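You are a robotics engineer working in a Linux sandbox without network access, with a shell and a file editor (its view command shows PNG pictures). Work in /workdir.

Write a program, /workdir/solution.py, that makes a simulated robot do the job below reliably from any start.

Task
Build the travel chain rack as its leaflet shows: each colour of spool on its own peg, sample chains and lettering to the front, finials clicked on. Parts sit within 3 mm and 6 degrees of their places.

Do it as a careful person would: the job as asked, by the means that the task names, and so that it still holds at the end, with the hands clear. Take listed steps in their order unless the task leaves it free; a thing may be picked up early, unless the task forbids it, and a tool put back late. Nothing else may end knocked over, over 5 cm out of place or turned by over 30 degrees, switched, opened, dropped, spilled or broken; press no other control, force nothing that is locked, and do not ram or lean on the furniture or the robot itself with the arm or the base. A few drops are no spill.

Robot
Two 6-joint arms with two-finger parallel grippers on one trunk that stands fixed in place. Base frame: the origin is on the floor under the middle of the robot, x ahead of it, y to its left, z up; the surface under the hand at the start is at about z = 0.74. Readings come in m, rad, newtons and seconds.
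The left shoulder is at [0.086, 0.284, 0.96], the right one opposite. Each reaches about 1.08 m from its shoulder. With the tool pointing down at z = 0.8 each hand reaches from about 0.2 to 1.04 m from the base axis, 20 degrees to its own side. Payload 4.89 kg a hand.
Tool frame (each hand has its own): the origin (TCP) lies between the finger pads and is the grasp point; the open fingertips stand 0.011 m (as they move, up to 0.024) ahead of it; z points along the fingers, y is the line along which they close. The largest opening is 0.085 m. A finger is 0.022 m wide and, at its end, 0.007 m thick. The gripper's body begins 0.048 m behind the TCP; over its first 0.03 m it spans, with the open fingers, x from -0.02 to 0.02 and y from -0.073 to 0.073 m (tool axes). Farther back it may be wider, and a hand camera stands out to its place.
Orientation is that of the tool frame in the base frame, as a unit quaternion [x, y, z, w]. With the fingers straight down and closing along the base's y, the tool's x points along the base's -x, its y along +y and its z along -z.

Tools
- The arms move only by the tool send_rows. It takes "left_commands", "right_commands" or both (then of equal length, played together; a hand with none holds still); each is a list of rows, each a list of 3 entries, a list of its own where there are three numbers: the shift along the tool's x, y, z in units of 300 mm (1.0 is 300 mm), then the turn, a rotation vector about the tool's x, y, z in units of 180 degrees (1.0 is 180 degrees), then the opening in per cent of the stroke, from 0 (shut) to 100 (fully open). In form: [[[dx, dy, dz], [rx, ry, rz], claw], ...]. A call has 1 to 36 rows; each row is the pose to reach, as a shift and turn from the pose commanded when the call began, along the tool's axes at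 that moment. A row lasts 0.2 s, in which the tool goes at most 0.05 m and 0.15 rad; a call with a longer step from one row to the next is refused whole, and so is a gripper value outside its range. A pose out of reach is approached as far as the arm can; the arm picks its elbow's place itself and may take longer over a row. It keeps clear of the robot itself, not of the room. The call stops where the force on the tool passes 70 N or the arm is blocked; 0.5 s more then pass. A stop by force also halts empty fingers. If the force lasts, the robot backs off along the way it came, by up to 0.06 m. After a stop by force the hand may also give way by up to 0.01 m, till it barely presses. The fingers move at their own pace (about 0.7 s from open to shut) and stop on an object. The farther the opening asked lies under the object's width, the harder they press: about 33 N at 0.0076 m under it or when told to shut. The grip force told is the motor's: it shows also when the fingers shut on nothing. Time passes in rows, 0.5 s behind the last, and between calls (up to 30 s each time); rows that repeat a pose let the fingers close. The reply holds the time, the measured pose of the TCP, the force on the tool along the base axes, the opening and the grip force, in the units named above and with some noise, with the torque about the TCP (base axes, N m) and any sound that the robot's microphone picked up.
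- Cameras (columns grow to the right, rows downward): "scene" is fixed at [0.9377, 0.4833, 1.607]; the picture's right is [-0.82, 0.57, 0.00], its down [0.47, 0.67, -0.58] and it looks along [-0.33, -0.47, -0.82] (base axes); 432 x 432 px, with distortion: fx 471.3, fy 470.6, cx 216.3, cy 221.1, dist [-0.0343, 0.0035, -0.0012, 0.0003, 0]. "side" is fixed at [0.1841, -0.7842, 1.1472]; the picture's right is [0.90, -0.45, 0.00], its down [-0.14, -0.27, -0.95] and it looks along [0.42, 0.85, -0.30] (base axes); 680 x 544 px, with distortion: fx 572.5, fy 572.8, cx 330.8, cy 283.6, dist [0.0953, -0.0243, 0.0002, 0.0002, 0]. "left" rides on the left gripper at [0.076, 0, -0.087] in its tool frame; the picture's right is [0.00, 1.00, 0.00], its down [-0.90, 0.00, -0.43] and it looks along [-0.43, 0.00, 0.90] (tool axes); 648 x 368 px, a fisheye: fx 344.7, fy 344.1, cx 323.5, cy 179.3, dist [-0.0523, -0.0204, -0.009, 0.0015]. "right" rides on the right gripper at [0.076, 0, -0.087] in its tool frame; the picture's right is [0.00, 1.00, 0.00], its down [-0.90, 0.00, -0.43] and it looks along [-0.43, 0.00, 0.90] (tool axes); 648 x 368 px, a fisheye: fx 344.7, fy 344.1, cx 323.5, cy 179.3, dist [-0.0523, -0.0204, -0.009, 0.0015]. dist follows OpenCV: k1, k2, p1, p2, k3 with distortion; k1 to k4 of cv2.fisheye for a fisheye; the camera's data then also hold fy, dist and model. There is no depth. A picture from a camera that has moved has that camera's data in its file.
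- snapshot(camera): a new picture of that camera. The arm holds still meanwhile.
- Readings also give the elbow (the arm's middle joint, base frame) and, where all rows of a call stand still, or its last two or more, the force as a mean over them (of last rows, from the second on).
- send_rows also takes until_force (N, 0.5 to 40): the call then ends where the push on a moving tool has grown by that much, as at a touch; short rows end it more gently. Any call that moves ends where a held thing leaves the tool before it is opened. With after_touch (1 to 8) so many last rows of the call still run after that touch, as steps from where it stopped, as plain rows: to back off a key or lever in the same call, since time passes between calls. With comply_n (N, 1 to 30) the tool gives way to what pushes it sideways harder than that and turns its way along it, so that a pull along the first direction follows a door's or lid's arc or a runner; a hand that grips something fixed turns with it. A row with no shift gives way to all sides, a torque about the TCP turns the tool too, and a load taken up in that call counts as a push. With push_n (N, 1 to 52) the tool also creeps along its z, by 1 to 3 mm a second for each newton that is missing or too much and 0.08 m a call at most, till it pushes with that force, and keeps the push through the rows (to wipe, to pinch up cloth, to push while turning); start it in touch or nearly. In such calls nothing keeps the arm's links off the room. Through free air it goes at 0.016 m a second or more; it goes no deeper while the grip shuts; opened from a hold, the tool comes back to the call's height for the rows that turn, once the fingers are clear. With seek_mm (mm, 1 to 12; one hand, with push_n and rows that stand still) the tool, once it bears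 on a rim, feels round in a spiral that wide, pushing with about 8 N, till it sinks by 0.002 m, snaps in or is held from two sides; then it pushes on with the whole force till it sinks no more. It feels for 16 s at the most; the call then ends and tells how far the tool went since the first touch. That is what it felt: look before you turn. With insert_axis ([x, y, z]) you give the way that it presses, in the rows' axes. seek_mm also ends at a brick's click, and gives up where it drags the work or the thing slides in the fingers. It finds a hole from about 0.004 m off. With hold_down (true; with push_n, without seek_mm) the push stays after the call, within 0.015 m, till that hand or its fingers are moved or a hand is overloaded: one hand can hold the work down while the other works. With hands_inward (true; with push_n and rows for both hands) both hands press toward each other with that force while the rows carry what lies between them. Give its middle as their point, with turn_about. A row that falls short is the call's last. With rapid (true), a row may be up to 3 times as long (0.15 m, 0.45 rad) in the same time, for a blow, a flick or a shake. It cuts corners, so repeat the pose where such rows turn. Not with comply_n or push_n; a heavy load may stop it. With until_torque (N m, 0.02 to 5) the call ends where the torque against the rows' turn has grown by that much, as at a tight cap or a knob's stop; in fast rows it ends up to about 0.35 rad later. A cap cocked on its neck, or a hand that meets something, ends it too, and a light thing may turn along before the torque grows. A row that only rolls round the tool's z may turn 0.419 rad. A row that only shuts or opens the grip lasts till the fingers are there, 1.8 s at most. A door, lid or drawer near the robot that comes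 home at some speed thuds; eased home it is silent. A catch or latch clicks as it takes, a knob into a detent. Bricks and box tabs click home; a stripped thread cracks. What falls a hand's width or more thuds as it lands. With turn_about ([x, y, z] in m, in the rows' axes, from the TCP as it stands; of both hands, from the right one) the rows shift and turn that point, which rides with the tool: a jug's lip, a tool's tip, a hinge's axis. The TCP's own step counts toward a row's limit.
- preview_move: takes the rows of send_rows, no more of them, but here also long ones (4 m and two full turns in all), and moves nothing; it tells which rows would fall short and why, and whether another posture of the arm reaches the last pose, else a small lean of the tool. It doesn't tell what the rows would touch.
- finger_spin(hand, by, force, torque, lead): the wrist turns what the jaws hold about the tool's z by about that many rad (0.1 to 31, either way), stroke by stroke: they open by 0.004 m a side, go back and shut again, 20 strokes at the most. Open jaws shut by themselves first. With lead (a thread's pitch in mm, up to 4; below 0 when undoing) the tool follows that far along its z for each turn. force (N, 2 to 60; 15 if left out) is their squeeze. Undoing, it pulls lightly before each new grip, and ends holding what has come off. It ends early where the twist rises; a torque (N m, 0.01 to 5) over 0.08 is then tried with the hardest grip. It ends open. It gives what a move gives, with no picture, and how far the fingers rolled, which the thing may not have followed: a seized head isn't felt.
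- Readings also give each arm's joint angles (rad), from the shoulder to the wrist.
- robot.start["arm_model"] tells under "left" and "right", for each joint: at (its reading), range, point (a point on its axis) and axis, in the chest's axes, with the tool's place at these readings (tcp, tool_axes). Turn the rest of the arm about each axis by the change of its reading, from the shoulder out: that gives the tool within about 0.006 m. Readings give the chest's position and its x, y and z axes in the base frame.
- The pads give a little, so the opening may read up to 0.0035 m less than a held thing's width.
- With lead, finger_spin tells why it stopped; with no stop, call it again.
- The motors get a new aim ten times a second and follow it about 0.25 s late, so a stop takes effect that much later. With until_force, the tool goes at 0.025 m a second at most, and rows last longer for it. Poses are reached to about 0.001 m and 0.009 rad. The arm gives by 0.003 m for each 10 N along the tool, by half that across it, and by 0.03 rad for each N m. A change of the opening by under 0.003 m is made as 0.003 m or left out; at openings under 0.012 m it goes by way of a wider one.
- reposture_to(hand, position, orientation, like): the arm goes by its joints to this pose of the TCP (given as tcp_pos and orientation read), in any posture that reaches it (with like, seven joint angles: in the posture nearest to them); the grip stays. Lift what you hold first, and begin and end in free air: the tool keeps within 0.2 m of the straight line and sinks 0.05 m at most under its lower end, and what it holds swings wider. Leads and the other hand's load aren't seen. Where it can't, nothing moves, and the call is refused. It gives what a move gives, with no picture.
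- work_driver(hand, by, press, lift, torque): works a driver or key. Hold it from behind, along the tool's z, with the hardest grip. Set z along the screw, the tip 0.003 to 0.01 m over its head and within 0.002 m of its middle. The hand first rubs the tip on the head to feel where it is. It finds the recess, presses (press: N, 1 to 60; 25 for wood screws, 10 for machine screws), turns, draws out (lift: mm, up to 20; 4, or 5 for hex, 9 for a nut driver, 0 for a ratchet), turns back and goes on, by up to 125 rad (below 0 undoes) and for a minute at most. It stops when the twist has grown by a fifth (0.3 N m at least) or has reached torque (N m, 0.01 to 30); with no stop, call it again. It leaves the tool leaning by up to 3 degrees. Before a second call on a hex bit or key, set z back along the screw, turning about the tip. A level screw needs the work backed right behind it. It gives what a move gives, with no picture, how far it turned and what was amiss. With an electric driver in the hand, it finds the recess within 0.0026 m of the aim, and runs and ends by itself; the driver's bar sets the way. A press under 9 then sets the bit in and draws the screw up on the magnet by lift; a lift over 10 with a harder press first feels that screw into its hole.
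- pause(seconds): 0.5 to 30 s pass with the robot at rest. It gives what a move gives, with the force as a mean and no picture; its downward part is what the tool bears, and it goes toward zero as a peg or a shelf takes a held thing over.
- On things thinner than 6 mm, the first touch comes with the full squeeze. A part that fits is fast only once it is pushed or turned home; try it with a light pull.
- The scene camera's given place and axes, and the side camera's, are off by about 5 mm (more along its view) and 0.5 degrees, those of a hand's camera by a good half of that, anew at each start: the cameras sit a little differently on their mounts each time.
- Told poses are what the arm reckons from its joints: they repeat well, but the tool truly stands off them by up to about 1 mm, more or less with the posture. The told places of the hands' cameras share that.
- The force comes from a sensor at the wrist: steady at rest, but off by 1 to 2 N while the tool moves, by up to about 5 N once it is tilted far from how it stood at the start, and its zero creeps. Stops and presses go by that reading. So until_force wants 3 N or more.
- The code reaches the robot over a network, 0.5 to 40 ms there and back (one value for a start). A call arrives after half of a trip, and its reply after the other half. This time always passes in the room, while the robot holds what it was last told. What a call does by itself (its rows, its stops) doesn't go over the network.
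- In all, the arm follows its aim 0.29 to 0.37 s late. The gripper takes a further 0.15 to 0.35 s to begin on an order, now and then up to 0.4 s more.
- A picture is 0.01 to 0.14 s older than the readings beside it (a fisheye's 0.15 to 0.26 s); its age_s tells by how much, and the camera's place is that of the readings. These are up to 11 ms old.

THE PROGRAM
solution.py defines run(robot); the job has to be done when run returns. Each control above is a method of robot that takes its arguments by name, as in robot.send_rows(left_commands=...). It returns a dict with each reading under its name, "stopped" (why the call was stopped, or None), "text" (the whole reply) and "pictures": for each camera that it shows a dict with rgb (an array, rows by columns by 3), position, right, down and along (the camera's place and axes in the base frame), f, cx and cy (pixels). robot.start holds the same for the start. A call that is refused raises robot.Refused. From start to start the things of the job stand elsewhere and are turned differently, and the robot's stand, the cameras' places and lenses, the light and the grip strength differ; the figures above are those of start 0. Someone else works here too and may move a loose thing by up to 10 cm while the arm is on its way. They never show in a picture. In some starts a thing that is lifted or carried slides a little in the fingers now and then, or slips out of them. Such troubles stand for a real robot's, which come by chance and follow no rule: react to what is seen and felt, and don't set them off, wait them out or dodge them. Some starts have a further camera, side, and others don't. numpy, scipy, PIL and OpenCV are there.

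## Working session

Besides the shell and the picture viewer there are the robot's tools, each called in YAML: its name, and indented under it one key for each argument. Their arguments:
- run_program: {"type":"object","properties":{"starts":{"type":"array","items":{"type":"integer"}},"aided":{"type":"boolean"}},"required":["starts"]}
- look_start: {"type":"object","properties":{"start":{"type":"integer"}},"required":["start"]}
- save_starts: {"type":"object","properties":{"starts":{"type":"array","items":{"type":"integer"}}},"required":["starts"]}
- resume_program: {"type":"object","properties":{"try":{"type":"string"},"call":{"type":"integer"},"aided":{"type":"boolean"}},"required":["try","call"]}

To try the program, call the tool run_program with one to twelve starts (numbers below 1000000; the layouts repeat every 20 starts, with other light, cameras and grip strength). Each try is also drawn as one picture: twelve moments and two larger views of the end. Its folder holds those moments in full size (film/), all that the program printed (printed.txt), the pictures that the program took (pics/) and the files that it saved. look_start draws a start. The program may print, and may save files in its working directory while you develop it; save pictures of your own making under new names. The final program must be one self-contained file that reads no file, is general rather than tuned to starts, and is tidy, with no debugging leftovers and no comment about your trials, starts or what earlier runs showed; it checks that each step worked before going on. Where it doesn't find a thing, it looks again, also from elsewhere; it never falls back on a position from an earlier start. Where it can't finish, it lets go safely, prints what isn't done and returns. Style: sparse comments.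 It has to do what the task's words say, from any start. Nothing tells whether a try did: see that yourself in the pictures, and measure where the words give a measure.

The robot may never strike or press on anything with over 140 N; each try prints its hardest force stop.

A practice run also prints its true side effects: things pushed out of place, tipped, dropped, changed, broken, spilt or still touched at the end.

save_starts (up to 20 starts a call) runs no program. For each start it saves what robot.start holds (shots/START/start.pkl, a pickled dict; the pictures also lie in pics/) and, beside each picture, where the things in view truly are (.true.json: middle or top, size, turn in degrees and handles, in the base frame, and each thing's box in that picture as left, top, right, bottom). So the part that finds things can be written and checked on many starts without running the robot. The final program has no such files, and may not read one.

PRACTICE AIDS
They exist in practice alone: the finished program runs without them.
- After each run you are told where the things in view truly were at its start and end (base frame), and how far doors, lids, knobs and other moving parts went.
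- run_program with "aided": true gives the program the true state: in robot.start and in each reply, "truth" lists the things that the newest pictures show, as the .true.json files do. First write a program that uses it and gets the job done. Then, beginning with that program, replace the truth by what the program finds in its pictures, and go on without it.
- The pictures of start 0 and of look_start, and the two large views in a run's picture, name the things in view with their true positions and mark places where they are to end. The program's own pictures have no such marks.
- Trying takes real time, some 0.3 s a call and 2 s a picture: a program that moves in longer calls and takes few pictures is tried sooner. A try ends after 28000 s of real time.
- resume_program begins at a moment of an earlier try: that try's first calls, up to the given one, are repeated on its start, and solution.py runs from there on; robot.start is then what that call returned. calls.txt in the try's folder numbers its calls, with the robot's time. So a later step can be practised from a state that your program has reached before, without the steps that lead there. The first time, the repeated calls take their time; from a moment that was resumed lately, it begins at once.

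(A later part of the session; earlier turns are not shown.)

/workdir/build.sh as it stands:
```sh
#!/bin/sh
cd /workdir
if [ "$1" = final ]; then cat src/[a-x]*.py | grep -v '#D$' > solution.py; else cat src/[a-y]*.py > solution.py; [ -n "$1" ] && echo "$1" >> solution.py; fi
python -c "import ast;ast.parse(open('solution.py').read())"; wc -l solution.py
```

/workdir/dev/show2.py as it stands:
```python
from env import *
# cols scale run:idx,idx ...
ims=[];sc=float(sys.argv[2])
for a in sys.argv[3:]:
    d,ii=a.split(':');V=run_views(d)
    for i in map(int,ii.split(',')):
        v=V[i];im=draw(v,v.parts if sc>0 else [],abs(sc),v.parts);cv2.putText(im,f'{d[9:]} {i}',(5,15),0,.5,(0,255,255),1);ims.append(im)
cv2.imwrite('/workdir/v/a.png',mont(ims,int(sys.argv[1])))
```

```bash
cd /workdir && export OMP_NUM_THREADS=1 && grep "v13 conf" runs/014_start111/log.txt; grep "v45 conf\|v45 TRO" runs/014_start114/log.txt; grep "v84 conf\|v84 TRO" runs/014_start113/log.txt; grep "v21 conf\|v21 TRO\|v14[26] conf\|v14[26] TRO\|v145 hunt" runs/017_start133/log.txt | cut -c1-150; cd dev; python show2.py 2 1.1 014_start114:45 014_start113:84 017_start133:21,146
```

```text
84s v13 confirm cheek 1 0.88 [-0.13 -0.30 -0.00 0.00 0.00 -0.05]
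724s v45 confirm cheek 1 0.47 [-0.63 4.6 -0.02 -0.00 -0.00 -0.55]
724s v45 TROUBLE the cheek has been moved
644s v84 confirm finial 1 0.11 [0.60 5.7 0.00 -0.00 0.00 0.00]
644s v84 TROUBLE the finial has been moved
133s v21 confirm shelf 1 0.01 [-0.34 3.3 0.00 0.00 -0.00 1.1]
133s v21 TROUBLE the shelf has been moved
1088s v142 confirm finial 1 0.91 [-0.00 3.2 -0.25 0.85 0.00 -0.00]
1133s v146 confirm sign 1 0.62 [0.12 5.2 -0.00 -0.00 -0.00 0.33]
```

View /workdir/v/a.png

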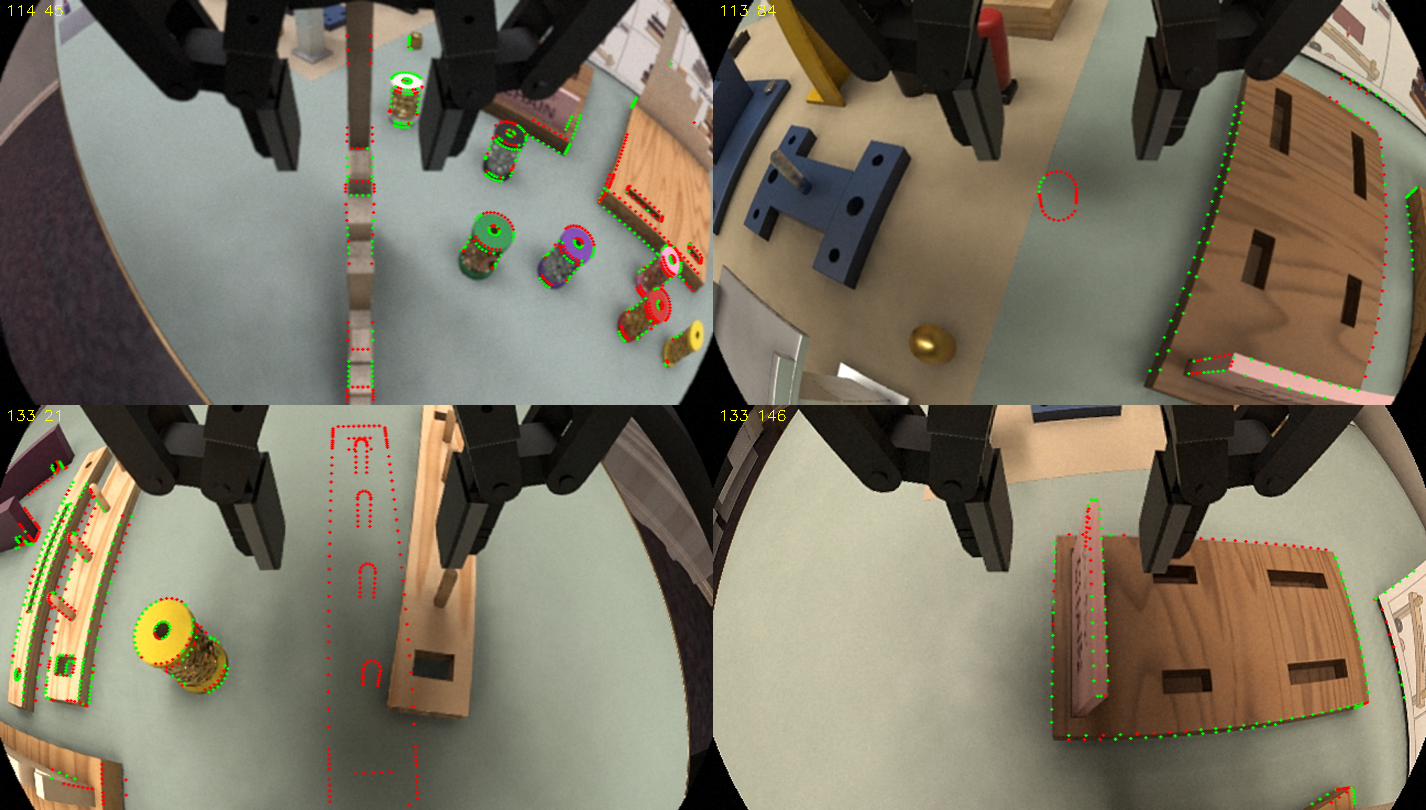

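```bash
cd /workdir && ./build.sh 'TEST = test_drops; ODDS = dict(cheek=0.15, shelf=0.15, spool=0.08, bar=0.15, rail=0.2, finial=0.5, sign=0.7, slide=0.25)'
```

```text
1961 solution.py
```

run_program:
  starts: [126,135]
  aided: true

```text
start 126: the program ran to its end; ended at 836 s after 368 calls; force stops 0; side effects: none; picture: runs/018_start126/film.png
truly, at the start (base frame, m): travel rack base middle [0.649, -0.064, 0.75], turned -8.0 degrees; stepped plywood cheek middle [0.689, 0.186, 0.849], turned -88.0 degrees; stepped plywood cheek middle [0.692, 0.126, 0.849], turned -88.0 degrees; peg shelf middle [0.36, -0.173, 0.758], turned -19.0 degrees; velvet sample bar middle [0.698, -0.307, 0.766], turned -99.0 degrees; peg shelf middle [0.528, -0.383, 0.758], turned -84.0 degrees; velvet sample bar middle [0.879, -0.343, 0.766], turned -130.0 degrees; red painted spool middle [0.537, 0.085, 0.762], turned 134.0 degrees; blue painted spool middle [0.504, 0.216, 0.762], turned 89.0 degrees; yellow painted spool middle [0.548, -0.221, 0.762], turned 99.0 degrees; green painted spool middle [0.465, 0.144, 0.762], turned 153.0 degrees; black painted spool middle [0.432, -0.001, 0.762], turned 115.0 degrees; pink painted spool middle [0.452, -0.076, 0.762], turned 99.0 degrees; white painted spool middle [0.588, 0.32, 0.762], turned 51.0 degrees; purple painted spool middle [0.475, 0.085, 0.762], turned 117.0 degrees; grooved top rail middle [0.625, -0.288, 0.747], turned -92.0 degrees
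truly, at the end (base frame, m): travel rack base middle [0.649, -0.064, 0.75], turned -8.0 degrees; stepped plywood cheek middle [0.738, -0.077, 0.851], turned -8.0 degrees; stepped plywood cheek middle [0.561, -0.051, 0.851], turned -8.0 degrees; peg shelf middle [0.645, -0.095, 0.819], turned -8.0 degrees; velvet sample bar middle [0.651, -0.06, 0.844], turned -8.0 degrees; peg shelf middle [0.655, -0.029, 0.864], turned -8.0 degrees; velvet sample bar middle [0.642, -0.124, 0.799], turned -8.0 degrees; red painted spool middle [0.587, -0.086, 0.833], turned 155.0 degrees; blue painted spool middle [0.626, -0.092, 0.833], turned 81.0 degrees; yellow painted spool middle [0.665, -0.098, 0.833], turned 135.0 degrees; green painted spool middle [0.705, -0.103, 0.833], turned 60.0 degrees; black painted spool middle [0.595, -0.02, 0.878], turned 62.0 degrees; pink painted spool middle [0.634, -0.026, 0.878], turned 90.0 degrees; white painted spool middle [0.675, -0.032, 0.878], turned -62.0 degrees; purple painted spool middle [0.714, -0.038, 0.878], turned 179.0 degrees; grooved top rail middle [0.658, 0.001, 0.938], turned 172.0 degrees
the purple spool has been moved; trying again
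DROP finial; trying again
the fingers met something above the finial; trying again

start 135: the program ran to its end; ended at 1070 s after 456 calls; force stops 0; side effects: none; picture: runs/018_start135/film.png
truly, at the start (base frame, m): travel rack base middle [0.799, -0.1, 0.75], turned -93.0 degrees; stepped plywood cheek middle [0.838, 0.159, 0.849], turned -89.0 degrees; stepped plywood cheek middle [0.839, 0.099, 0.849], turned -89.0 degrees; peg shelf middle [0.622, -0.388, 0.758], turned 116.0 degrees; velvet sample bar middle [0.837, -0.44, 0.766], turned -87.0 degrees; peg shelf middle [0.727, -0.361, 0.758], turned -90.0 degrees; velvet sample bar middle [1.037, -0.394, 0.766], turned 16.0 degrees; red painted spool middle [0.605, -0.062, 0.762], turned 66.0 degrees; blue painted spool middle [0.586, 0.107, 0.762], turned 90.0 degrees; yellow painted spool middle [0.598, -0.184, 0.762], turned 96.0 degrees; green painted spool middle [0.66, 0.132, 0.762], turned 67.0 degrees; black painted spool middle [0.67, 0.064, 0.762], turned 89.0 degrees; pink painted spool middle [0.654, -0.108, 0.762], turned 86.0 degrees; white painted spool middle [0.571, 0.21, 0.762], turned 76.0 degrees; purple painted spool middle [0.59, -0.123, 0.762], turned -97.0 degrees; grooved top rail middle [0.793, -0.386, 0.747], turned -88.0 degrees
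truly, at the end (base frame, m): travel rack base middle [0.799, -0.1, 0.75], turned -93.0 degrees; stepped plywood cheek middle [0.804, -0.01, 0.851], turned -93.0 degrees; stepped plywood cheek middle [0.794, -0.19, 0.851], turned -94.0 degrees; peg shelf middle [0.768, -0.099, 0.819], turned -93.0 degrees; velvet sample bar middle [0.802, -0.101, 0.844], turned -93.0 degrees; peg shelf middle [0.834, -0.103, 0.864], turned 87.0 degrees; velvet sample bar middle [0.738, -0.096, 0.799], turned -93.0 degrees; red painted spool middle [0.772, -0.039, 0.833], turned 48.0 degrees; blue painted spool middle [0.769, -0.079, 0.833], turned 110.0 degrees; yellow painted spool middle [0.766, -0.119, 0.833], turned 123.0 degrees; green painted spool middle [0.764, -0.159, 0.833], turned 78.0 degrees; black painted spool middle [0.837, -0.043, 0.878], turned 95.0 degrees; pink painted spool middle [0.835, -0.083, 0.878], turned 123.0 degrees; white painted spool middle [0.833, -0.123, 0.878], turned 79.0 degrees; purple painted spool middle [0.831, -0.162, 0.878], turned -176.0 degrees; grooved top rail middle [0.864, -0.104, 0.938], turned 87.0 degrees
DROP shelf; trying again
the bar slipped out; trying again
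DROP finial; trying again
DROP sign; trying again
the sign slipped out; trying again
```

```bash
cd /workdir && export OMP_NUM_THREADS=1 && cat dev/tb.sh; sh dev/tb.sh 018_start135 'slipped' 9 | cut -c1-210; sh dev/tb.sh 018_start126 'met something' 7 | cut -c1-210
```

```text
# tb.sh run pattern lines: what led to a trouble
grep -v 'confirm base\|confirm stand\|front ' /workdir/runs/$1/log.txt | grep -B${3:-5} "TROUBLE.*$2" | sed -e 's/-\?0\.00/0/g' -e "s/{'until_force': \([0-9]*\)}/uf\1/" -e "s/{'stopped': 'stopped in //" -e 's/   move [0-9]*//' -e 's/ err \[[^]]*\]//' | cut -d' ' -f2- | cut -c1-${4:-150}
v73 confirm bar 1 0.93 [0.09 -0.78 0 0 0 0.06]
v73 == plan bar to None cost 1.57 right [-34.0 0 42.0] (c0.5 lean 10 open 36 drop 0 roll -24 str 795) (c0.0 lean 10 open 20 drop 0 roll -17 str 433)
v73  r 23 [1002.5 -403.2 838.7] F [0.39 -0.60 0.98] w 45.20  
v74 confirm bar 1 0.93 [-0.42 -0.01 0 0 0 0.16]
v74  r 1 [1002.5 -403.2 838.7] F [0.37 -0.71 1.0] w 36.50  
v74  r 2 [1001.8 -403.9 794.1] F [0.40 -0.30 0.80] w 36.50 uf6 
v74  r 1 [1001.8 -403.8 794.1] F [0.27 -0.43 1.1] w 13.90  
v74  r 2 [1001.5 -404.0 815.5] F [0.20 -0.60 -0.90] w 13.90  
v74  r 30 [900.8 -329.4 900.6] F [0.40 -0.10 -0.10] w 0  row 6 (right hand): the held thing left the tool; the commanded pose is now the measured one'
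v74 TROUBLE the bar slipped out
--
v113  r 17 [463.7 -69.5 1176.7] F [1.1 0.89 1.7] w 44.70  
v115 in hand 0.63 [0.76 -0.12 0.14 -0.03 0 -0.01] 0.84 [0.06 -0.06 0.34 0.03 -0.87 -0.06] 49.90
v115  r 1 [463.8 -69.5 1176.7] F [0.66 0.51 1.2] w 26.70  
v115  r 3 [462.8 -20.4 1125.0] F [1.1 0.50 1.5] w 26.70 uf6 
v115  r 1 [462.7 -20.4 1125.0] F [1.2 0.36 1.5] w 4.90  
v115  l 1 [494.3 20.7 1111.9] F [0.05 1.2 -0.97] w 64.10  
v115  l 4 [494.2 77.5 1168.3] F [0.20 1.0 -1.5] w 64.10  
v115  l 15 [330.3 620.3 1099.0] F [-0.20 0 0.80] w 64.10  
v115  r 18 [704.5 -86.7 1070.9] F [0.80 -0.20 1.3] w 0  row 9 (right hand): the held thing left the tool; the commanded pose is now the measured one',
v115 TROUBLE the sign slipped out
v86 refind finial [(0.86, '[670.3 46.9 748.0]', 90), (0.39, '[511.7 416.8 751.0]', 180), (0.35, '[510.1 420.9 751.0]', 0)]
v86 == plan finial to None cost 2.42 left [0 6.9 13.7] (c1.1 lean 20 open 30 drop 0 roll 139 str 657) (c0.0 lean 20 open 22 drop 0 roll -1 str 342)
v86  l 29 [671.7 48.2 982.0] F [-1.6 -0.80 0.83] w 44.80  
v87 confirm finial 1 0.89 [-0.19 0 -0.38 0 -1.4 0]
v87  l 1 [671.7 48.2 981.9] F [-1.5 -0.77 0.94] w 30  
v87  l 6 [672.1 47.8 921.7] F [-1.8 -0.90 2.0] w 30 uf6 row 3 (left hand): touch'}
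v87  l 2 [671.5 48.4 982.6] F [-1.3 -1.3 0.50] w 30  
v87 TROUBLE the fingers met something above the finial
```

```bash
cd /workdir && ./build.sh final && cp solution.py bak/sol_0845.py && sed -n 1,75p solution.py && sed -n 222,332p solution.py
```

```text
1856 solution.py
"""Builds the travel chain rack. Lengths are in mm, poses are 4 x 4 matrices in the base frame."""
import itertools
from collections import Counter, namedtuple
from contextlib import suppress
from functools import cached_property, lru_cache

import cv2
import numpy as np
from scipy import fft, ndimage
from scipy.optimize import linear_sum_assignment
from scipy.spatial import cKDTree
from scipy.spatial.transform import Rotation

TABLE = 740.0
UP = np.array([0.0, 0.0, 1.0])


class Trouble(Exception):
    pass


# ---------------------------------------------------------------- geometry

def frame(rotation=None, at=(0, 0, 0)):
    pose = np.eye(4)
    if rotation is not None:
        pose[:3, :3] = rotation
    pose[:3, 3] = at
    return pose


def shift(x=0.0, y=0.0, z=0.0):
    return frame(at=(x, y, z))


def turn(axis, degrees):
    return frame(Rotation.from_euler(axis, degrees, degrees=True).as_matrix())


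def twist(step):
    return frame(cv2.Rodrigues(np.array(step[3:], float))[0], step[:3])


def untwist(pose):
    return np.r_[pose[:3, 3], Rotation.from_matrix(pose[:3, :3]).as_rotvec()]


def inv(pose):
    return frame(pose[:3, :3].T, -pose[:3, :3].T @ pose[:3, 3])


def apply(pose, points):
    return np.asarray(points, float) @ pose[:3, :3].T + pose[:3, 3]


def norm(v):
    return np.linalg.norm(v, axis=-1)


def unit(v):
    return v / (norm(v)[..., None] + 1e-12)


def wrap(degrees):
    return (degrees + 180.0) % 360.0 - 180.0


def bearing(v):
    return np.degrees(np.arctan2(v[1], v[0]))


def tilt(pose):
    return np.degrees(np.arccos(np.clip(pose[2, 2], -1, 1)))


# ---------------------------------------------------------------- the kit and the hand
# In a part's frame x runs along the rack, y to its back and z up from the part's foot.

PEGS = (-60, -20, 20, 60)
SOLIDS = {
    'base': Solid([(-110, 110, -80, 80, 0, 7)] + plate(110, 80, 7, 21, 84.2, 95.8, [(-62.7, -37.3), (11.3, 60.7)])),
    'cheek': Solid([(-5, 5, y0, y1, 13, top) for y0, y1, top in (
        (-76, -69.2, 53), (-69.2, -53.2, 39), (-53.2, -10.2, 53), (-10.2, -4, 98), (-4, 12.4, 84), (12.4, 56, 98),
        (56, 76, 183))], [(0, 66, 3, 183, 205.6, 1)],
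        blunt=[(-5, 5, *span) for span in ((-62, -38, 0, 13), (12, 60, 0, 13), (-39, -23, 53, 66), (27, 43, 98, 111))]),
    'shelf': Solid(plate(110, 17, 0, 10, 84.1, 95.9, [(-8.8, 8.8)]), [(x, 0, 3, 10, 36.3, 1) for x in PEGS]),
    'bar': Solid([(-110, 110, -7, 7, 14, 52), (-83.5, 83.5, -7, 7, 0, 14),
                  (-110, -96.5, -7, 7, 0, 14), (96.5, 110, -7, 7, 0, 14)]),
    'rail': Solid([(-110, 110, -12, 12, 0, 5), (-110, -45.6, -12, 12, 5, 14), (45.6, 110, -12, 12, 5, 14),
                   (-45.6, 45.6, -12, -3.1, 5, 14), (-45.6, 45.6, 3.1, 12, 5, 14)],
                  bores=[(x, 0, 3.7, z) for x in (-90, 90) for z in (0, 14)]),
    'spool': Solid(rods=[(0, 0, 13.5, 0, 4.5, 0), (0, 0, 12.2, 4.5, 38.5, 0), (0, 0, 13.5, 38.5, 43, 0)],
                   bores=[(0, 0, 3.5, 0), (0, 0, 3.5, 43)]),
    'finial': Solid(rods=[(0, 0, 8, 0, 22, 1)], bores=[(0, 0, 3.4, 0)]),
    'sign': Solid([(-45, 45, -2.5, 2.5, 0, 50)]),
    'stand': Solid([(-55, 55, -115, 80, 0, 19)]),
    'easel': Solid([(-210, 210, 0, 150, 0, 4)]),
    'leaflet': Solid([(-210, 210, 0, 3, 0, 297)]),
}
RIDERS = {
    'stand': [('cheek', shift(-30, 0, 6)), ('cheek', shift(30, 0, 6)), ('sign', shift(0, -103.1, 10))],
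    'easel': [('leaflet', shift(z=5) @ turn('x', -30))],
}
MOUNT = shift(76.3, 0, -86.8) @ turn('y', -25.5) @ turn('z', 90)


class Part:
    def __init__(self, kind, pose=None, solid=None, colour=None):
        self.kind, self.pose, self.solid, self.colour = kind, pose, solid or SOLIDS[kind], colour
        self.seat = self.carrier = self.merit = None
        self.origin, self.lost = pose, False
        self.front_known = kind not in ('base', 'bar', 'sign')

    @property
    def name(self):
        return f'{self.colour} {self.kind}' if self.colour else self.kind

    @property
    def middle(self):
        return apply(self.pose, self.solid.middle)

    @property
    def bounds(self):
        corners = apply(self.pose, self.solid.corners)
        return np.array([corners.min(0), corners.max(0)])

    def at(self, pose):
        return Part(self.kind, pose, self.solid, self.colour)

    def distance(self, points):
        return self.solid.distance(apply(inv(self.pose), points))


def tip_reach(width):
    """How far the fingertips stand ahead of the TCP at this opening."""
    return np.sqrt(57.5 ** 2 - (width / 2 - 5.7) ** 2) - 33.15


class Pads:
    """The silhouette of the finger pads, in the tool's frame."""
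    HALF, CORNER = 11.0, 5.2

    def __init__(self, width):
        self.width = width

    def outline(self, eye):
        tip, half, r = tip_reach(self.width), self.HALF, self.CORNER
        x, y, z = np.eye(3)
        rows = []
        for s in (-1, 1):
            face = s * (self.width / 2 + 0.2)
            corner = np.array([half - r, face, tip - r])
            out = unit(np.cross(eye - corner, y))
            rows += [(np.linspace((-half, face, tip - 32), (-half, face, tip - r), 14), z, -x, 9 * x, 9 * x),
                     (np.linspace((r - half, face, tip), (half - r, face, tip), 10), x, z, -9 * z, -9 * z),
                     (corner + r * out + s * np.linspace(1, 6, 10)[:, None] * y, y, out, -9 * out, -9 * out)]
        return np.concatenate([np.stack(np.broadcast_arrays(*row), 1) for row in rows])


@lru_cache(64)
def fingers(width):
    tip, half = tip_reach(width), width / 2
    boxes = [(-15, 15, -42, 42, -104, -48)]
    for s in (-1, 1):
        boxes += [(-11, 11, s * half, s * (half + 7), tip - 38, tip),
                  (-7, 7, s * half, s * (half + 13), tip - 38, tip - 6),
                  (-14, 14, s * half, s * (half + 16), tip - 44, tip - 37)]
        for a, b in ((0, 0.2), (0.2, 0.45), (0.45, 0.7), (0.7, 1)):
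            outer = (half + 32) * (1 - b) + 74 * b
            inner = min(half, half * (1 - b) + 7 * b)
            deep = 15 if a == 0 else 20
            boxes.append((-deep, deep, s * inner, s * outer, tip - 42 - 50 * b - 12 * (b == 1), tip - 42 - 50 * a))
    return Solid(boxes)


@lru_cache(64)
def hand_points(width):
    """Points all over the fingers, the gripper's body and its camera."""
    boxes = [(-57, -30, -18, 18, -122, -83), (58, 100, -15, 15, -118, -82), (30, 80, -9, 9, -150, -100)]
    points = Solid([*fingers(width).boxes.reshape(-1, 6), *boxes], [(0, 0, 39, -200, -102, 0)]).skin
    cells = np.where(points[:, 2:] > -45, points / 2.5, points / 7).round()
    order = np.argsort(-norm(points[:, :2]) - points[:, 2])
    return points[order][np.unique(cells[order], axis=0, return_index=True)[1]]


# ---------------------------------------------------------------- pictures and model fitting
```

run_program:
  starts: [140,141,142,143,144,145,146,147,148,149]

```text
start 140: the program ran to its end; ended at 749 s after 322 calls; force stops 0; side effects: none; picture: runs/019_start140/film.png
truly, at the start (base frame, m): travel rack base middle [0.679, 0.048, 0.75], turned -89.0 degrees; stepped plywood cheek middle [0.738, 0.274, 0.849], turned -91.0 degrees; stepped plywood cheek middle [0.737, 0.214, 0.849], turned -91.0 degrees; peg shelf middle [0.56, -0.231, 0.758], turned -81.0 degrees; velvet sample bar middle [0.697, -0.224, 0.766], turned -88.0 degrees; peg shelf middle [0.639, -0.212, 0.758], turned -88.0 degrees; velvet sample bar middle [0.801, -0.198, 0.766], turned -103.0 degrees; red painted spool middle [0.564, 0.073, 0.762], turned 104.0 degrees; blue painted spool middle [0.456, 0.239, 0.762], turned -38.0 degrees;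 yellow painted spool middle [0.505, -0.01, 0.762], turned 97.0 degrees; green painted spool middle [0.446, 0.183, 0.762], turned 64.0 degrees; black painted spool middle [0.499, 0.091, 0.762], turned 109.0 degrees; pink painted spool middle [0.563, -0.051, 0.762], turned 78.0 degrees; white painted spool middle [0.446, 0.29, 0.762], turned 106.0 degrees; purple painted spool middle [0.525, 0.154, 0.762], turned 102.0 degrees; grooved top rail middle [0.418, -0.009, 0.747], turned -103.0 degrees
truly, at the end (base frame, m): travel rack base middle [0.679, 0.048, 0.75], turned -89.0 degrees; stepped plywood cheek middle [0.682, -0.043, 0.851], turned -89.0 degrees; stepped plywood cheek middle [0.678, 0.138, 0.851], turned -88.0 degrees; peg shelf middle [0.649, 0.047, 0.819], turned -89.0 degrees; velvet sample bar middle [0.684, 0.047, 0.844], turned -89.0 degrees; peg shelf middle [0.715, 0.049, 0.864], turned -88.0 degrees; velvet sample bar middle [0.619, 0.047, 0.799], turned -89.0 degrees; red painted spool middle [0.648, 0.106, 0.833], turned 135.0 degrees; blue painted spool middle [0.649, 0.066, 0.833], turned -97.0 degrees; yellow painted spool middle [0.649, 0.026, 0.833], turned 83.0 degrees; green painted spool middle [0.651, -0.014, 0.833], turned 125.0 degrees; black painted spool middle [0.714, 0.108, 0.878], turned -146.0 degrees; pink painted spool middle [0.715, 0.069, 0.878], turned 53.0 degrees; white painted spool middle [0.717, 0.029, 0.878], turned 77.0 degrees; purple painted spool middle [0.717, -0.011, 0.878], turned 54.0 degrees; grooved top rail middle [0.746, 0.05, 0.938], turned -89.0 degrees
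the black spool has been moved; trying again

start 141: the program did not end by itself; ended at 123 s after 58 calls; force stops 0; side effects: none; picture: runs/019_start141/film.png
truly, at the start (base frame, m): travel rack base middle [0.693, -0.04, 0.75], turned 1.0 degrees; stepped plywood cheek middle [0.703, 0.21, 0.849], turned -90.0 degrees; stepped plywood cheek middle [0.702, 0.15, 0.849], turned -90.0 degrees; peg shelf middle [0.402, -0.181, 0.758], turned 92.0 degrees; velvet sample bar middle [0.753, -0.277, 0.766], turned -99.0 degrees; peg shelf middle [0.607, -0.284, 0.758], turned -97.0 degrees; velvet sample bar middle [0.815, -0.289, 0.766], turned -87.0 degrees; red painted spool middle [0.542, -0.016, 0.762], turned 89.0 degrees; blue painted spool middle [0.488, 0.093, 0.762], turned 113.0 degrees; yellow painted spool middle [0.512, -0.164, 0.762], turned 127.0 degrees; green painted spool middle [0.433, 0.042, 0.762], turned 82.0 degrees; black painted spool middle [0.483, 0.018, 0.762], turned -116.0 degrees; pink painted spool middle [0.507, -0.109, 0.762], turned -40.0 degrees; white painted spool middle [0.482, 0.293, 0.762], turned -14.0 degrees; purple painted spool middle [0.484, -0.035, 0.762], turned 108.0 degrees; grooved top rail middle [0.672, -0.292, 0.747], turned -88.0 degrees
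truly, at the end (base frame, m): travel rack base middle [0.693, -0.04, 0.75], turned 1.0 degrees; stepped plywood cheek middle [0.703, 0.21, 0.849], turned -90.0 degrees; stepped plywood cheek middle [0.702, 0.15, 0.849], turned -90.0 degrees; peg shelf middle [0.402, -0.181, 0.758], turned 92.0 degrees; velvet sample bar middle [0.753, -0.277, 0.766], turned -99.0 degrees; peg shelf middle [0.607, -0.284, 0.758], turned -97.0 degrees; velvet sample bar middle [0.815, -0.289, 0.766], turned -87.0 degrees; red painted spool middle [0.542, -0.016, 0.762], turned 89.0 degrees; blue painted spool middle [0.488, 0.093, 0.762], turned 113.0 degrees; yellow painted spool middle [0.512, -0.164, 0.762], turned 127.0 degrees; green painted spool middle [0.433, 0.042, 0.762], turned 82.0 degrees; black painted spool middle [0.483, 0.018, 0.762], turned -116.0 degrees; pink painted spool middle [0.507, -0.109, 0.762], turned -40.0 degrees; white painted spool middle [0.482, 0.293, 0.762], turned -14.0 degrees; purple painted spool middle [0.484, -0.035, 0.762], turned 108.0 degrees; grooved top rail middle [0.672, -0.292, 0.747], turned -88.0 degrees

start 142: the program ran to its end; ended at 1028 s after 423 calls; force stops 0; side effects: none; picture: runs/019_start142/film.png
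truly, at the start (base frame, m): travel rack base middle [0.739, 0.005, 0.75], turned 78.0 degrees; stepped plywood cheek middle [0.779, 0.253, 0.849], turned -95.0 degrees; stepped plywood cheek middle [0.773, 0.193, 0.849], turned -95.0 degrees; peg shelf middle [0.479, -0.024, 0.758], turned 77.0 degrees; velvet sample bar middle [0.8, -0.245, 0.766], turned -90.0 degrees; peg shelf middle [0.597, -0.295, 0.758], turned -55.0 degrees; velvet sample bar middle [0.95, -0.247, 0.766], turned 129.0 degrees; red painted spool middle [0.594, 0.033, 0.762], turned 91.0 degrees; blue painted spool middle [0.533, 0.221, 0.762], turned 99.0 degrees; yellow painted spool middle [0.587, -0.148, 0.762], turned 86.0 degrees; green painted spool middle [0.615, 0.197, 0.762], turned 88.0 degrees; black painted spool middle [0.573, 0.129, 0.762], turned 103.0 degrees; pink painted spool middle [0.594, -0.042, 0.762], turned 114.0 degrees; white painted spool middle [0.525, 0.328, 0.762], turned 95.0 degrees; purple painted spool middle [0.607, 0.077, 0.762], turned 90.0 degrees; grooved top rail middle [0.737, -0.282, 0.747], turned 88.0 degrees
truly, at the end (base frame, m): travel rack base middle [0.739, 0.005, 0.75], turned 78.0 degrees; stepped plywood cheek middle [0.719, -0.082, 0.851], turned 78.0 degrees; stepped plywood cheek middle [0.758, 0.093, 0.851], turned 78.0 degrees; peg shelf middle [0.769, -0.001, 0.819], turned 77.0 degrees; velvet sample bar middle [0.734, 0.007, 0.844], turned 77.0 degrees; peg shelf middle [0.704, 0.012, 0.864], turned -102.0 degrees; velvet sample bar middle [0.48, 0.121, 0.766], turned -135.0 degrees; red painted spool middle [0.756, -0.059, 0.833], turned 108.0 degrees; blue painted spool middle [0.764, -0.02, 0.833], turned 55.0 degrees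; yellow painted spool middle [0.773, 0.018, 0.833], turned 73.0 degrees; green painted spool middle [0.782, 0.058, 0.833], turned 136.0 degrees; black painted spool middle [0.691, -0.046, 0.878], turned 129.0 degrees; pink painted spool middle [0.7, -0.007, 0.878], turned 102.0 degrees; white painted spool middle [0.708, 0.031, 0.878], turned 23.0 degrees; purple painted spool middle [0.717, 0.071, 0.878], turned -12.0 degrees; grooved top rail middle [0.737, -0.282, 0.747], turned 88.0 degrees
the fingers missed the yellow spool; trying again
the bar slipped out; trying again
stopping: the bar takes too many tries
not done: bar
not done: rail
not done: finial
not done: finial
not done: sign

start 143: the program ran to its end; ended at 792 s after 322 calls; force stops 0; side effects: none; picture: runs/019_start143/film.png
truly, at the start (base frame, m): travel rack base middle [0.723, -0.004, 0.75], turned 18.0 degrees; stepped plywood cheek middle [0.771, 0.248, 0.849], turned -88.0 degrees; stepped plywood cheek middle [0.774, 0.188, 0.849], turned -88.0 degrees; peg shelf middle [0.4, -0.138, 0.758], turned -89.0 degrees; velvet sample bar middle [0.741, -0.326, 0.766], turned 84.0 degrees; peg shelf middle [0.492, -0.297, 0.758], turned 89.0 degrees; velvet sample bar middle [0.875, -0.32, 0.766], turned 59.0 degrees; red painted spool middle [0.545, 0.025, 0.762], turned 84.0 degrees; blue painted spool middle [0.486, 0.214, 0.762], turned 106.0 degrees; yellow painted spool middle [0.608, -0.158, 0.762], turned -114.0 degrees; green painted spool middle [0.564, 0.212, 0.762], turned -44.0 degrees; black painted spool middle [0.623, 0.213, 0.762], turned 91.0 degrees; pink painted spool middle [0.511, -0.046, 0.762], turned 98.0 degrees; white painted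 spool middle [0.417, 0.236, 0.762], turned 111.0 degrees; purple painted spool middle [0.582, 0.141, 0.762], turned 98.0 degrees; grooved top rail middle [0.623, -0.335, 0.747], turned 50.0 degrees
truly, at the end (base frame, m): travel rack base middle [0.723, -0.004, 0.75], turned 18.0 degrees; stepped plywood cheek middle [0.638, -0.032, 0.851], turned 18.0 degrees; stepped plywood cheek middle [0.809, 0.024, 0.851], turned 18.0 degrees; peg shelf middle [0.713, 0.029, 0.864], turned 18.0 degrees; velvet sample bar middle [0.743, -0.062, 0.799], turned 18.0 degrees; peg shelf middle [0.733, -0.033, 0.819], turned -162.0 degrees; velvet sample bar middle [0.721, 0.0, 0.844], turned 18.0 degrees; red painted spool middle [0.676, -0.051, 0.833], turned 57.0 degrees; blue painted spool middle [0.714, -0.039, 0.833], turned 77.0 degrees; yellow painted spool middle [0.752, -0.027, 0.833], turned -111.0 degrees; green painted spool middle [0.789, -0.014, 0.833], turned -49.0 degrees; black painted spool middle [0.656, 0.009, 0.878], turned 65.0 degrees; pink painted spool middle [0.694, 0.023, 0.878], turned 117.0 degrees; white painted spool middle [0.732, 0.035, 0.878], turned 114.0 degrees; purple painted spool middle [0.77, 0.048, 0.878], turned 146.0 degrees; grooved top rail middle [0.703, 0.058, 0.938], turned 18.0 degrees

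start 144: the program ran to its end; ended at 773 s after 327 calls; force stops 0; side effects: none; picture: runs/019_start144/film.png
truly, at the start (base frame, m): travel rack base middle [0.808, -0.052, 0.75], turned -90.0 degrees; stepped plywood cheek middle [0.816, 0.177, 0.849], turned -89.0 degrees; stepped plywood cheek middle [0.817, 0.117, 0.849], turned -89.0 degrees; peg shelf middle [0.574, -0.278, 0.758], turned -44.0 degrees; velvet sample bar middle [0.825, -0.295, 0.766], turned -89.0 degrees; peg shelf middle [0.717, -0.292, 0.758], turned -87.0 degrees; velvet sample bar middle [0.992, -0.336, 0.766], turned 24.0 degrees; red painted spool middle [0.693, -0.024, 0.762], turned 81.0 degrees; blue painted spool middle [0.586, 0.22, 0.762], turned 55.0 degrees; yellow painted spool middle [0.592, -0.1, 0.762], turned 126.0 degrees; green painted spool middle [0.559, 0.121, 0.762], turned 106.0 degrees; black painted spool middle [0.64, 0.136, 0.762], turned -142.0 degrees; pink painted spool middle [0.669, -0.111, 0.762], turned 78.0 degrees; white painted spool middle [0.672, 0.276, 0.762], turned 117.0 degrees; purple painted spool middle [0.573, -0.039, 0.762], turned 166.0 degrees; grooved top rail middle [0.778, -0.29, 0.747], turned -92.0 degrees
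truly, at the end (base frame, m): travel rack base middle [0.808, -0.052, 0.75], turned -90.0 degrees; stepped plywood cheek middle [0.808, 0.038, 0.851], turned -90.0 degrees; stepped plywood cheek middle [0.808, -0.142, 0.851], turned -90.0 degrees; peg shelf middle [0.778, -0.052, 0.819], turned -90.0 degrees; velvet sample bar middle [0.813, -0.052, 0.844], turned -90.0 degrees; peg shelf middle [0.843, -0.052, 0.864], turned 90.0 degrees; velvet sample bar middle [0.747, -0.052, 0.799], turned -90.0 degrees; red painted spool middle [0.778, 0.008, 0.833], turned 67.0 degrees; blue painted spool middle [0.777, -0.032, 0.833], turned 40.0 degrees; yellow painted spool middle [0.777, -0.073, 0.833], turned 143.0 degrees; green painted spool middle [0.777, -0.112, 0.833], turned 111.0 degrees; black painted spool middle [0.843, 0.007, 0.878], turned -141.0 degrees; pink painted spool middle [0.843, -0.032, 0.878], turned 128.0 degrees; white painted spool middle [0.844, -0.071, 0.878], turned 97.0 degrees; purple painted spool middle [0.843, -0.112, 0.878], turned 76.0 degrees; grooved top rail middle [0.874, -0.052, 0.938], turned -90.0 degrees
the yellow spool has been moved; trying again

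start 145: the program ran to its end; ended at 752 s after 306 calls; force stops 0; side effects: none; picture: runs/019_start145/film.png
truly, at the start (base frame, m): travel rack base middle [0.731, 0.01, 0.75], turned -78.0 degrees; stepped plywood cheek middle [0.772, 0.263, 0.849], turned -89.0 degrees; stepped plywood cheek middle [0.773, 0.203, 0.849], turned -89.0 degrees; peg shelf middle [0.414, -0.129, 0.758], turned 90.0 degrees; velvet sample bar middle [0.755, -0.249, 0.766], turned 95.0 degrees; peg shelf middle [0.595, -0.262, 0.758], turned -81.0 degrees; velvet sample bar middle [0.832, -0.239, 0.766], turned -94.0 degrees; red painted spool middle [0.519, 0.04, 0.762], turned -52.0 degrees; blue painted spool middle [0.465, 0.216, 0.762], turned 69.0 degrees; yellow painted spool middle [0.575, 0.027, 0.762], turned 85.0 degrees; green painted spool middle [0.592, 0.26, 0.762], turned 59.0 degrees; black painted spool middle [0.478, 0.109, 0.762], turned 119.0 degrees; pink painted spool middle [0.547, -0.099, 0.762], turned -161.0 degrees; white painted spool middle [0.538, 0.289, 0.762], turned 94.0 degrees; purple painted spool middle [0.533, 0.143, 0.762], turned -36.0 degrees; grooved top rail middle [0.666, -0.312, 0.747], turned 93.0 degrees
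truly, at the end (base frame, m): travel rack base middle [0.731, 0.01, 0.75], turned -78.0 degrees; stepped plywood cheek middle [0.712, 0.098, 0.851], turned -78.0 degrees; stepped plywood cheek middle [0.749, -0.077, 0.851], turned -78.0 degrees; peg shelf middle [0.765, 0.018, 0.864], turned 102.0 degrees; velvet sample bar middle [0.671, -0.003, 0.799], turned -78.0 degrees; peg shelf middle [0.701, 0.004, 0.819], turned -78.0 degrees; velvet sample bar middle [0.735, 0.012, 0.844], turned -78.0 degrees; red painted spool middle [0.688, 0.063, 0.833], turned -10.0 degrees; blue painted spool middle [0.697, 0.024, 0.833], turned 142.0 degrees; yellow painted spool middle [0.705, -0.016, 0.833], turned 171.0 degrees; green painted spool middle [0.713, -0.055, 0.833], turned 124.0 degrees; black painted spool middle [0.752, 0.076, 0.878], turned 176.0 degrees; pink painted spool middle [0.761, 0.037, 0.878], turned -178.0 degrees; white painted spool middle [0.769, -0.002, 0.878], turned 20.0 degrees; purple painted spool middle [0.778, -0.041, 0.878], turned -70.0 degrees; grooved top rail middle [0.795, 0.025, 0.938], turned 102.0 degrees

start 146: the program ran to its end; ended at 684 s after 312 calls; force stops 0; side effects: none; picture: runs/019_start146/film.png
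truly, at the start (base frame, m): travel rack base middle [0.649, -0.064, 0.75], turned -8.0 degrees; stepped plywood cheek middle [0.689, 0.186, 0.849], turned -88.0 degrees; stepped plywood cheek middle [0.692, 0.126, 0.849], turned -88.0 degrees; peg shelf middle [0.36, -0.173, 0.758], turned -19.0 degrees; velvet sample bar middle [0.698, -0.307, 0.766], turned -99.0 degrees; peg shelf middle [0.528, -0.383, 0.758], turned -84.0 degrees; velvet sample bar middle [0.879, -0.343, 0.766], turned -130.0 degrees; red painted spool middle [0.537, 0.085, 0.762], turned 134.0 degrees; blue painted spool middle [0.504, 0.216, 0.762], turned 89.0 degrees; yellow painted spool middle [0.548, -0.221, 0.762], turned 99.0 degrees; green painted spool middle [0.465, 0.144, 0.762], turned 153.0 degrees; black painted spool middle [0.432, -0.001, 0.762], turned 115.0 degrees; pink painted spool middle [0.452, -0.076, 0.762], turned 99.0 degrees; white painted spool middle [0.588, 0.32, 0.762], turned 51.0 degrees; purple painted spool middle [0.475, 0.085, 0.762], turned 117.0 degrees; grooved top rail middle [0.625, -0.288, 0.747], turned -92.0 degrees
truly, at the end (base frame, m): travel rack base middle [0.649, -0.064, 0.75], turned -8.0 degrees; stepped plywood cheek middle [0.739, -0.077, 0.851], turned -8.0 degrees; stepped plywood cheek middle [0.561, -0.052, 0.851], turned -8.0 degrees; peg shelf middle [0.646, -0.095, 0.819], turned -8.0 degrees; velvet sample bar middle [0.65, -0.06, 0.844], turned -8.0 degrees; peg shelf middle [0.655, -0.029, 0.864], turned -8.0 degrees; velvet sample bar middle [0.642, -0.125, 0.799], turned -8.0 degrees; red painted spool middle [0.587, -0.086, 0.833], turned 61.0 degrees; blue painted spool middle [0.626, -0.092, 0.833], turned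 59.0 degrees; yellow painted spool middle [0.666, -0.097, 0.833], turned 92.0 degrees; green painted spool middle [0.705, -0.103, 0.833], turned 114.0 degrees; black painted spool middle [0.595, -0.021, 0.878], turned 44.0 degrees; pink painted spool middle [0.635, -0.027, 0.878], turned 90.0 degrees; white painted spool middle [0.675, -0.032, 0.878], turned -91.0 degrees; purple painted spool middle [0.714, -0.037, 0.878], turned 165.0 degrees; grooved top rail middle [0.659, 0.001, 0.938], turned 172.0 degrees
the finial has been moved; trying again

start 147: the program ran to its end; ended at 839 s after 336 calls; force stops 0; side effects: none; picture: runs/019_start147/film.png
truly, at the start (base frame, m): travel rack base middle [0.709, 0.031, 0.75], turned -91.0 degrees; stepped plywood cheek middle [0.695, 0.258, 0.849], turned -84.0 degrees; stepped plywood cheek middle [0.701, 0.198, 0.849], turned -84.0 degrees; peg shelf middle [0.406, 0.067, 0.758], turned -81.0 degrees; velvet sample bar middle [0.71, -0.283, 0.766], turned -91.0 degrees; peg shelf middle [0.583, -0.291, 0.758], turned -87.0 degrees; velvet sample bar middle [0.778, -0.26, 0.766], turned 94.0 degrees; red painted spool middle [0.587, 0.008, 0.762], turned 126.0 degrees; blue painted spool middle [0.469, 0.252, 0.762], turned 69.0 degrees; yellow painted spool middle [0.467, -0.144, 0.762], turned -31.0 degrees; green painted spool middle [0.536, 0.197, 0.762], turned 159.0 degrees; black painted spool middle [0.553, 0.096, 0.762], turned 63.0 degrees; pink painted spool middle [0.528, -0.117, 0.762], turned -55.0 degrees; white painted spool middle [0.49, 0.318, 0.762], turned 88.0 degrees; purple painted spool middle [0.479, 0.039, 0.762], turned 120.0 degrees; grooved top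 rail middle [0.657, -0.268, 0.747], turned -87.0 degrees
truly, at the end (base frame, m): travel rack base middle [0.709, 0.031, 0.75], turned -91.0 degrees; stepped plywood cheek middle [0.711, 0.12, 0.851], turned -91.0 degrees; stepped plywood cheek middle [0.709, -0.059, 0.851], turned -91.0 degrees; peg shelf middle [0.679, 0.031, 0.819], turned -91.0 degrees; velvet sample bar middle [0.648, 0.031, 0.799], turned -91.0 degrees; peg shelf middle [0.745, 0.03, 0.864], turned -91.0 degrees; velvet sample bar middle [0.714, 0.03, 0.844], turned -91.0 degrees; red painted spool middle [0.68, 0.091, 0.833], turned 157.0 degrees; blue painted spool middle [0.678, 0.051, 0.833], turned 112.0 degrees; yellow painted spool middle [0.679, 0.011, 0.833], turned 66.0 degrees; green painted spool middle [0.679, -0.029, 0.833], turned -142.0 degrees; black painted spool middle [0.746, 0.09, 0.878], turned 96.0 degrees; pink painted spool middle [0.745, 0.05, 0.878], turned -72.0 degrees; white painted spool middle [0.745, 0.011, 0.878], turned 97.0 degrees; purple painted spool middle [0.744, -0.029, 0.878], turned 98.0 degrees; grooved top rail middle [0.775, 0.03, 0.938], turned -91.0 degrees
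the purple spool has been moved; trying again

start 148: the program ran to its end; ended at 742 s after 302 calls; force stops 0; side effects: none; picture: runs/019_start148/film.png
truly, at the start (base frame, m): travel rack base middle [0.698, 0.111, 0.75], turned -90.0 degrees; stepped plywood cheek middle [0.74, 0.351, 0.849], turned -94.0 degrees; stepped plywood cheek middle [0.736, 0.291, 0.849], turned -94.0 degrees; peg shelf middle [0.485, 0.062, 0.758], turned 83.0 degrees; velvet sample bar middle [0.73, -0.151, 0.766], turned -91.0 degrees; peg shelf middle [0.534, -0.162, 0.758], turned 153.0 degrees; velvet sample bar middle [0.856, -0.257, 0.766], turned -77.0 degrees; red painted spool middle [0.551, 0.128, 0.762], turned 80.0 degrees; blue painted spool middle [0.473, 0.256, 0.762], turned 66.0 degrees; yellow painted spool middle [0.613, -0.042, 0.762], turned -71.0 degrees; green painted spool middle [0.561, 0.312, 0.762], turned 82.0 degrees; black painted spool middle [0.555, 0.266, 0.762], turned 88.0 degrees; pink painted spool middle [0.587, 0.012, 0.762], turned 87.0 degrees; white painted spool middle [0.457, 0.388, 0.762], turned 90.0 degrees; purple painted spool middle [0.531, 0.214, 0.762], turned 70.0 degrees; grooved top rail middle [0.682, -0.157, 0.747], turned -95.0 degrees
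truly, at the end (base frame, m): travel rack base middle [0.698, 0.111, 0.75], turned -90.0 degrees; stepped plywood cheek middle [0.699, 0.021, 0.851], turned -90.0 degrees; stepped plywood cheek middle [0.698, 0.201, 0.851], turned -90.0 degrees; peg shelf middle [0.733, 0.111, 0.864], turned 90.0 degrees; velvet sample bar middle [0.637, 0.11, 0.799], turned -90.0 degrees; peg shelf middle [0.668, 0.11, 0.819], turned 90.0 degrees; velvet sample bar middle [0.702, 0.111, 0.844], turned -90.0 degrees; red painted spool middle [0.668, 0.17, 0.833], turned 95.0 degrees; blue painted spool middle [0.668, 0.13, 0.833], turned 23.0 degrees; yellow painted spool middle [0.668, 0.09, 0.833], turned -101.0 degrees; green painted spool middle [0.668, 0.05, 0.833], turned 37.0 degrees; black painted spool middle [0.732, 0.171, 0.878], turned 74.0 degrees; pink painted spool middle [0.733, 0.131, 0.878], turned 43.0 degrees; white painted spool middle [0.734, 0.092, 0.878], turned 6.0 degrees; purple painted spool middle [0.734, 0.051, 0.878], turned 26.0 degrees; grooved top rail middle [0.764, 0.111, 0.938], turned -90.0 degrees

start 149: the program ran to its end; ended at 939 s after 381 calls; force stops 0; side effects: none; picture: runs/019_start149/film.png
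truly, at the start (base frame, m): travel rack base middle [0.762, 0.006, 0.75], turned -99.0 degrees; stepped plywood cheek middle [0.816, 0.255, 0.849], turned -82.0 degrees; stepped plywood cheek middle [0.824, 0.195, 0.849], turned -82.0 degrees; peg shelf middle [0.471, -0.194, 0.758], turned 89.0 degrees; velvet sample bar middle [0.809, -0.284, 0.766], turned -95.0 degrees; peg shelf middle [0.577, -0.359, 0.758], turned -109.0 degrees; velvet sample bar middle [0.963, -0.295, 0.766], turned -37.0 degrees; red painted spool middle [0.614, 0.015, 0.762], turned 117.0 degrees; blue painted spool middle [0.552, 0.148, 0.762], turned -127.0 degrees; yellow painted spool middle [0.561, -0.131, 0.762], turned 20.0 degrees; green painted spool middle [0.495, 0.143, 0.762], turned 85.0 degrees; black painted spool middle [0.622, 0.16, 0.762], turned 65.0 degrees; pink painted spool middle [0.568, -0.054, 0.762], turned 106.0 degrees; white painted spool middle [0.538, 0.33, 0.762], turned 44.0 degrees; purple painted spool middle [0.603, 0.084, 0.762], turned 118.0 degrees; grooved top rail middle [0.76, -0.243, 0.747], turned -87.0 degrees
truly, at the end (base frame, m): travel rack base middle [0.762, 0.006, 0.75], turned -99.0 degrees; stepped plywood cheek middle [0.777, 0.095, 0.851], turned -99.0 degrees; stepped plywood cheek middle [0.747, -0.083, 0.851], turned -99.0 degrees; peg shelf middle [0.732, 0.011, 0.819], turned -100.0 degrees; velvet sample bar middle [0.766, 0.005, 0.844], turned -100.0 degrees; peg shelf middle [0.797, 0.0, 0.864], turned -100.0 degrees; velvet sample bar middle [0.702, 0.016, 0.799], turned -100.0 degrees; red painted spool middle [0.742, 0.07, 0.833], turned 77.0 degrees; blue painted spool middle [0.735, 0.031, 0.833], turned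 -138.0 degrees; yellow painted spool middle [0.729, -0.008, 0.833], turned 25.0 degrees; green painted spool middle [0.723, -0.048, 0.833], turned 75.0 degrees; black painted spool middle [0.807, 0.058, 0.878], turned 43.0 degrees; pink painted spool middle [0.801, 0.02, 0.878], turned 66.0 degrees; white painted spool middle [0.794, -0.021, 0.878], turned -25.0 degrees; purple painted spool middle [0.787, -0.06, 0.878], turned -177.0 degrees; grooved top rail middle [0.826, -0.005, 0.938], turned -100.0 degrees
the shelf slipped out; trying again
the black spool has been moved; trying again
the black spool slipped out; trying again
```

```bash
cd /workdir; ls runs/019_start141 runs/019_start141/pics | head -60; cat runs/019_start141/printed.txt; tail -8 runs/019_start141/calls.txt | cut -c1-200; free -m; dmesg 2>/dev/null | tail -5; cat /sys/fs/cgroup/memory.events /sys/fs/cgroup/memory.max /sys/fs/cgroup/memory.peak 2>/dev/null
```

```text
runs/019_start141:
calls.txt
film
film.png
pics
printed.txt
solution.py

runs/019_start141/pics:
000_left.json
000_left.png
000_right.json
000_right.png
000_scene.json
000_scene.png
000_side.json
000_side.png
004_left.json
004_left.png
006_left.json
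006_left.png
009_left.json
009_left.png
011_left.json
011_left.png
014_left.json
014_left.png
016_left.json
016_left.png
021_right.json
021_right.png
024_right.json
024_right.png
026_right.json
026_right.png
028_right.json
028_right.png
031_right.json
031_right.png
033_right.json
033_right.png
036_right.json
036_right.png
041_right.json
041_right.png
043_right.json
043_right.png
046_right.json
046_right.png
048_right.json
048_right.png
050_right.json
050_right.png
053_right.json
053_right.png
055_right.json
055_right.png
060_left.json
060_left.png
063_left.json
51 114.2 s send_rows
52 114.2 s snapshot
53 117.0 s send_rows
54 117.0 s snapshot
55 119.8 s send_rows
56 119.8 s snapshot
57 122.5 s send_rows
58 122.5 s snapshot
               total        used        free      shared  buff/cache   available
Mem:            3984         367        3534          13         316        3617
Swap:              0           0           0
```

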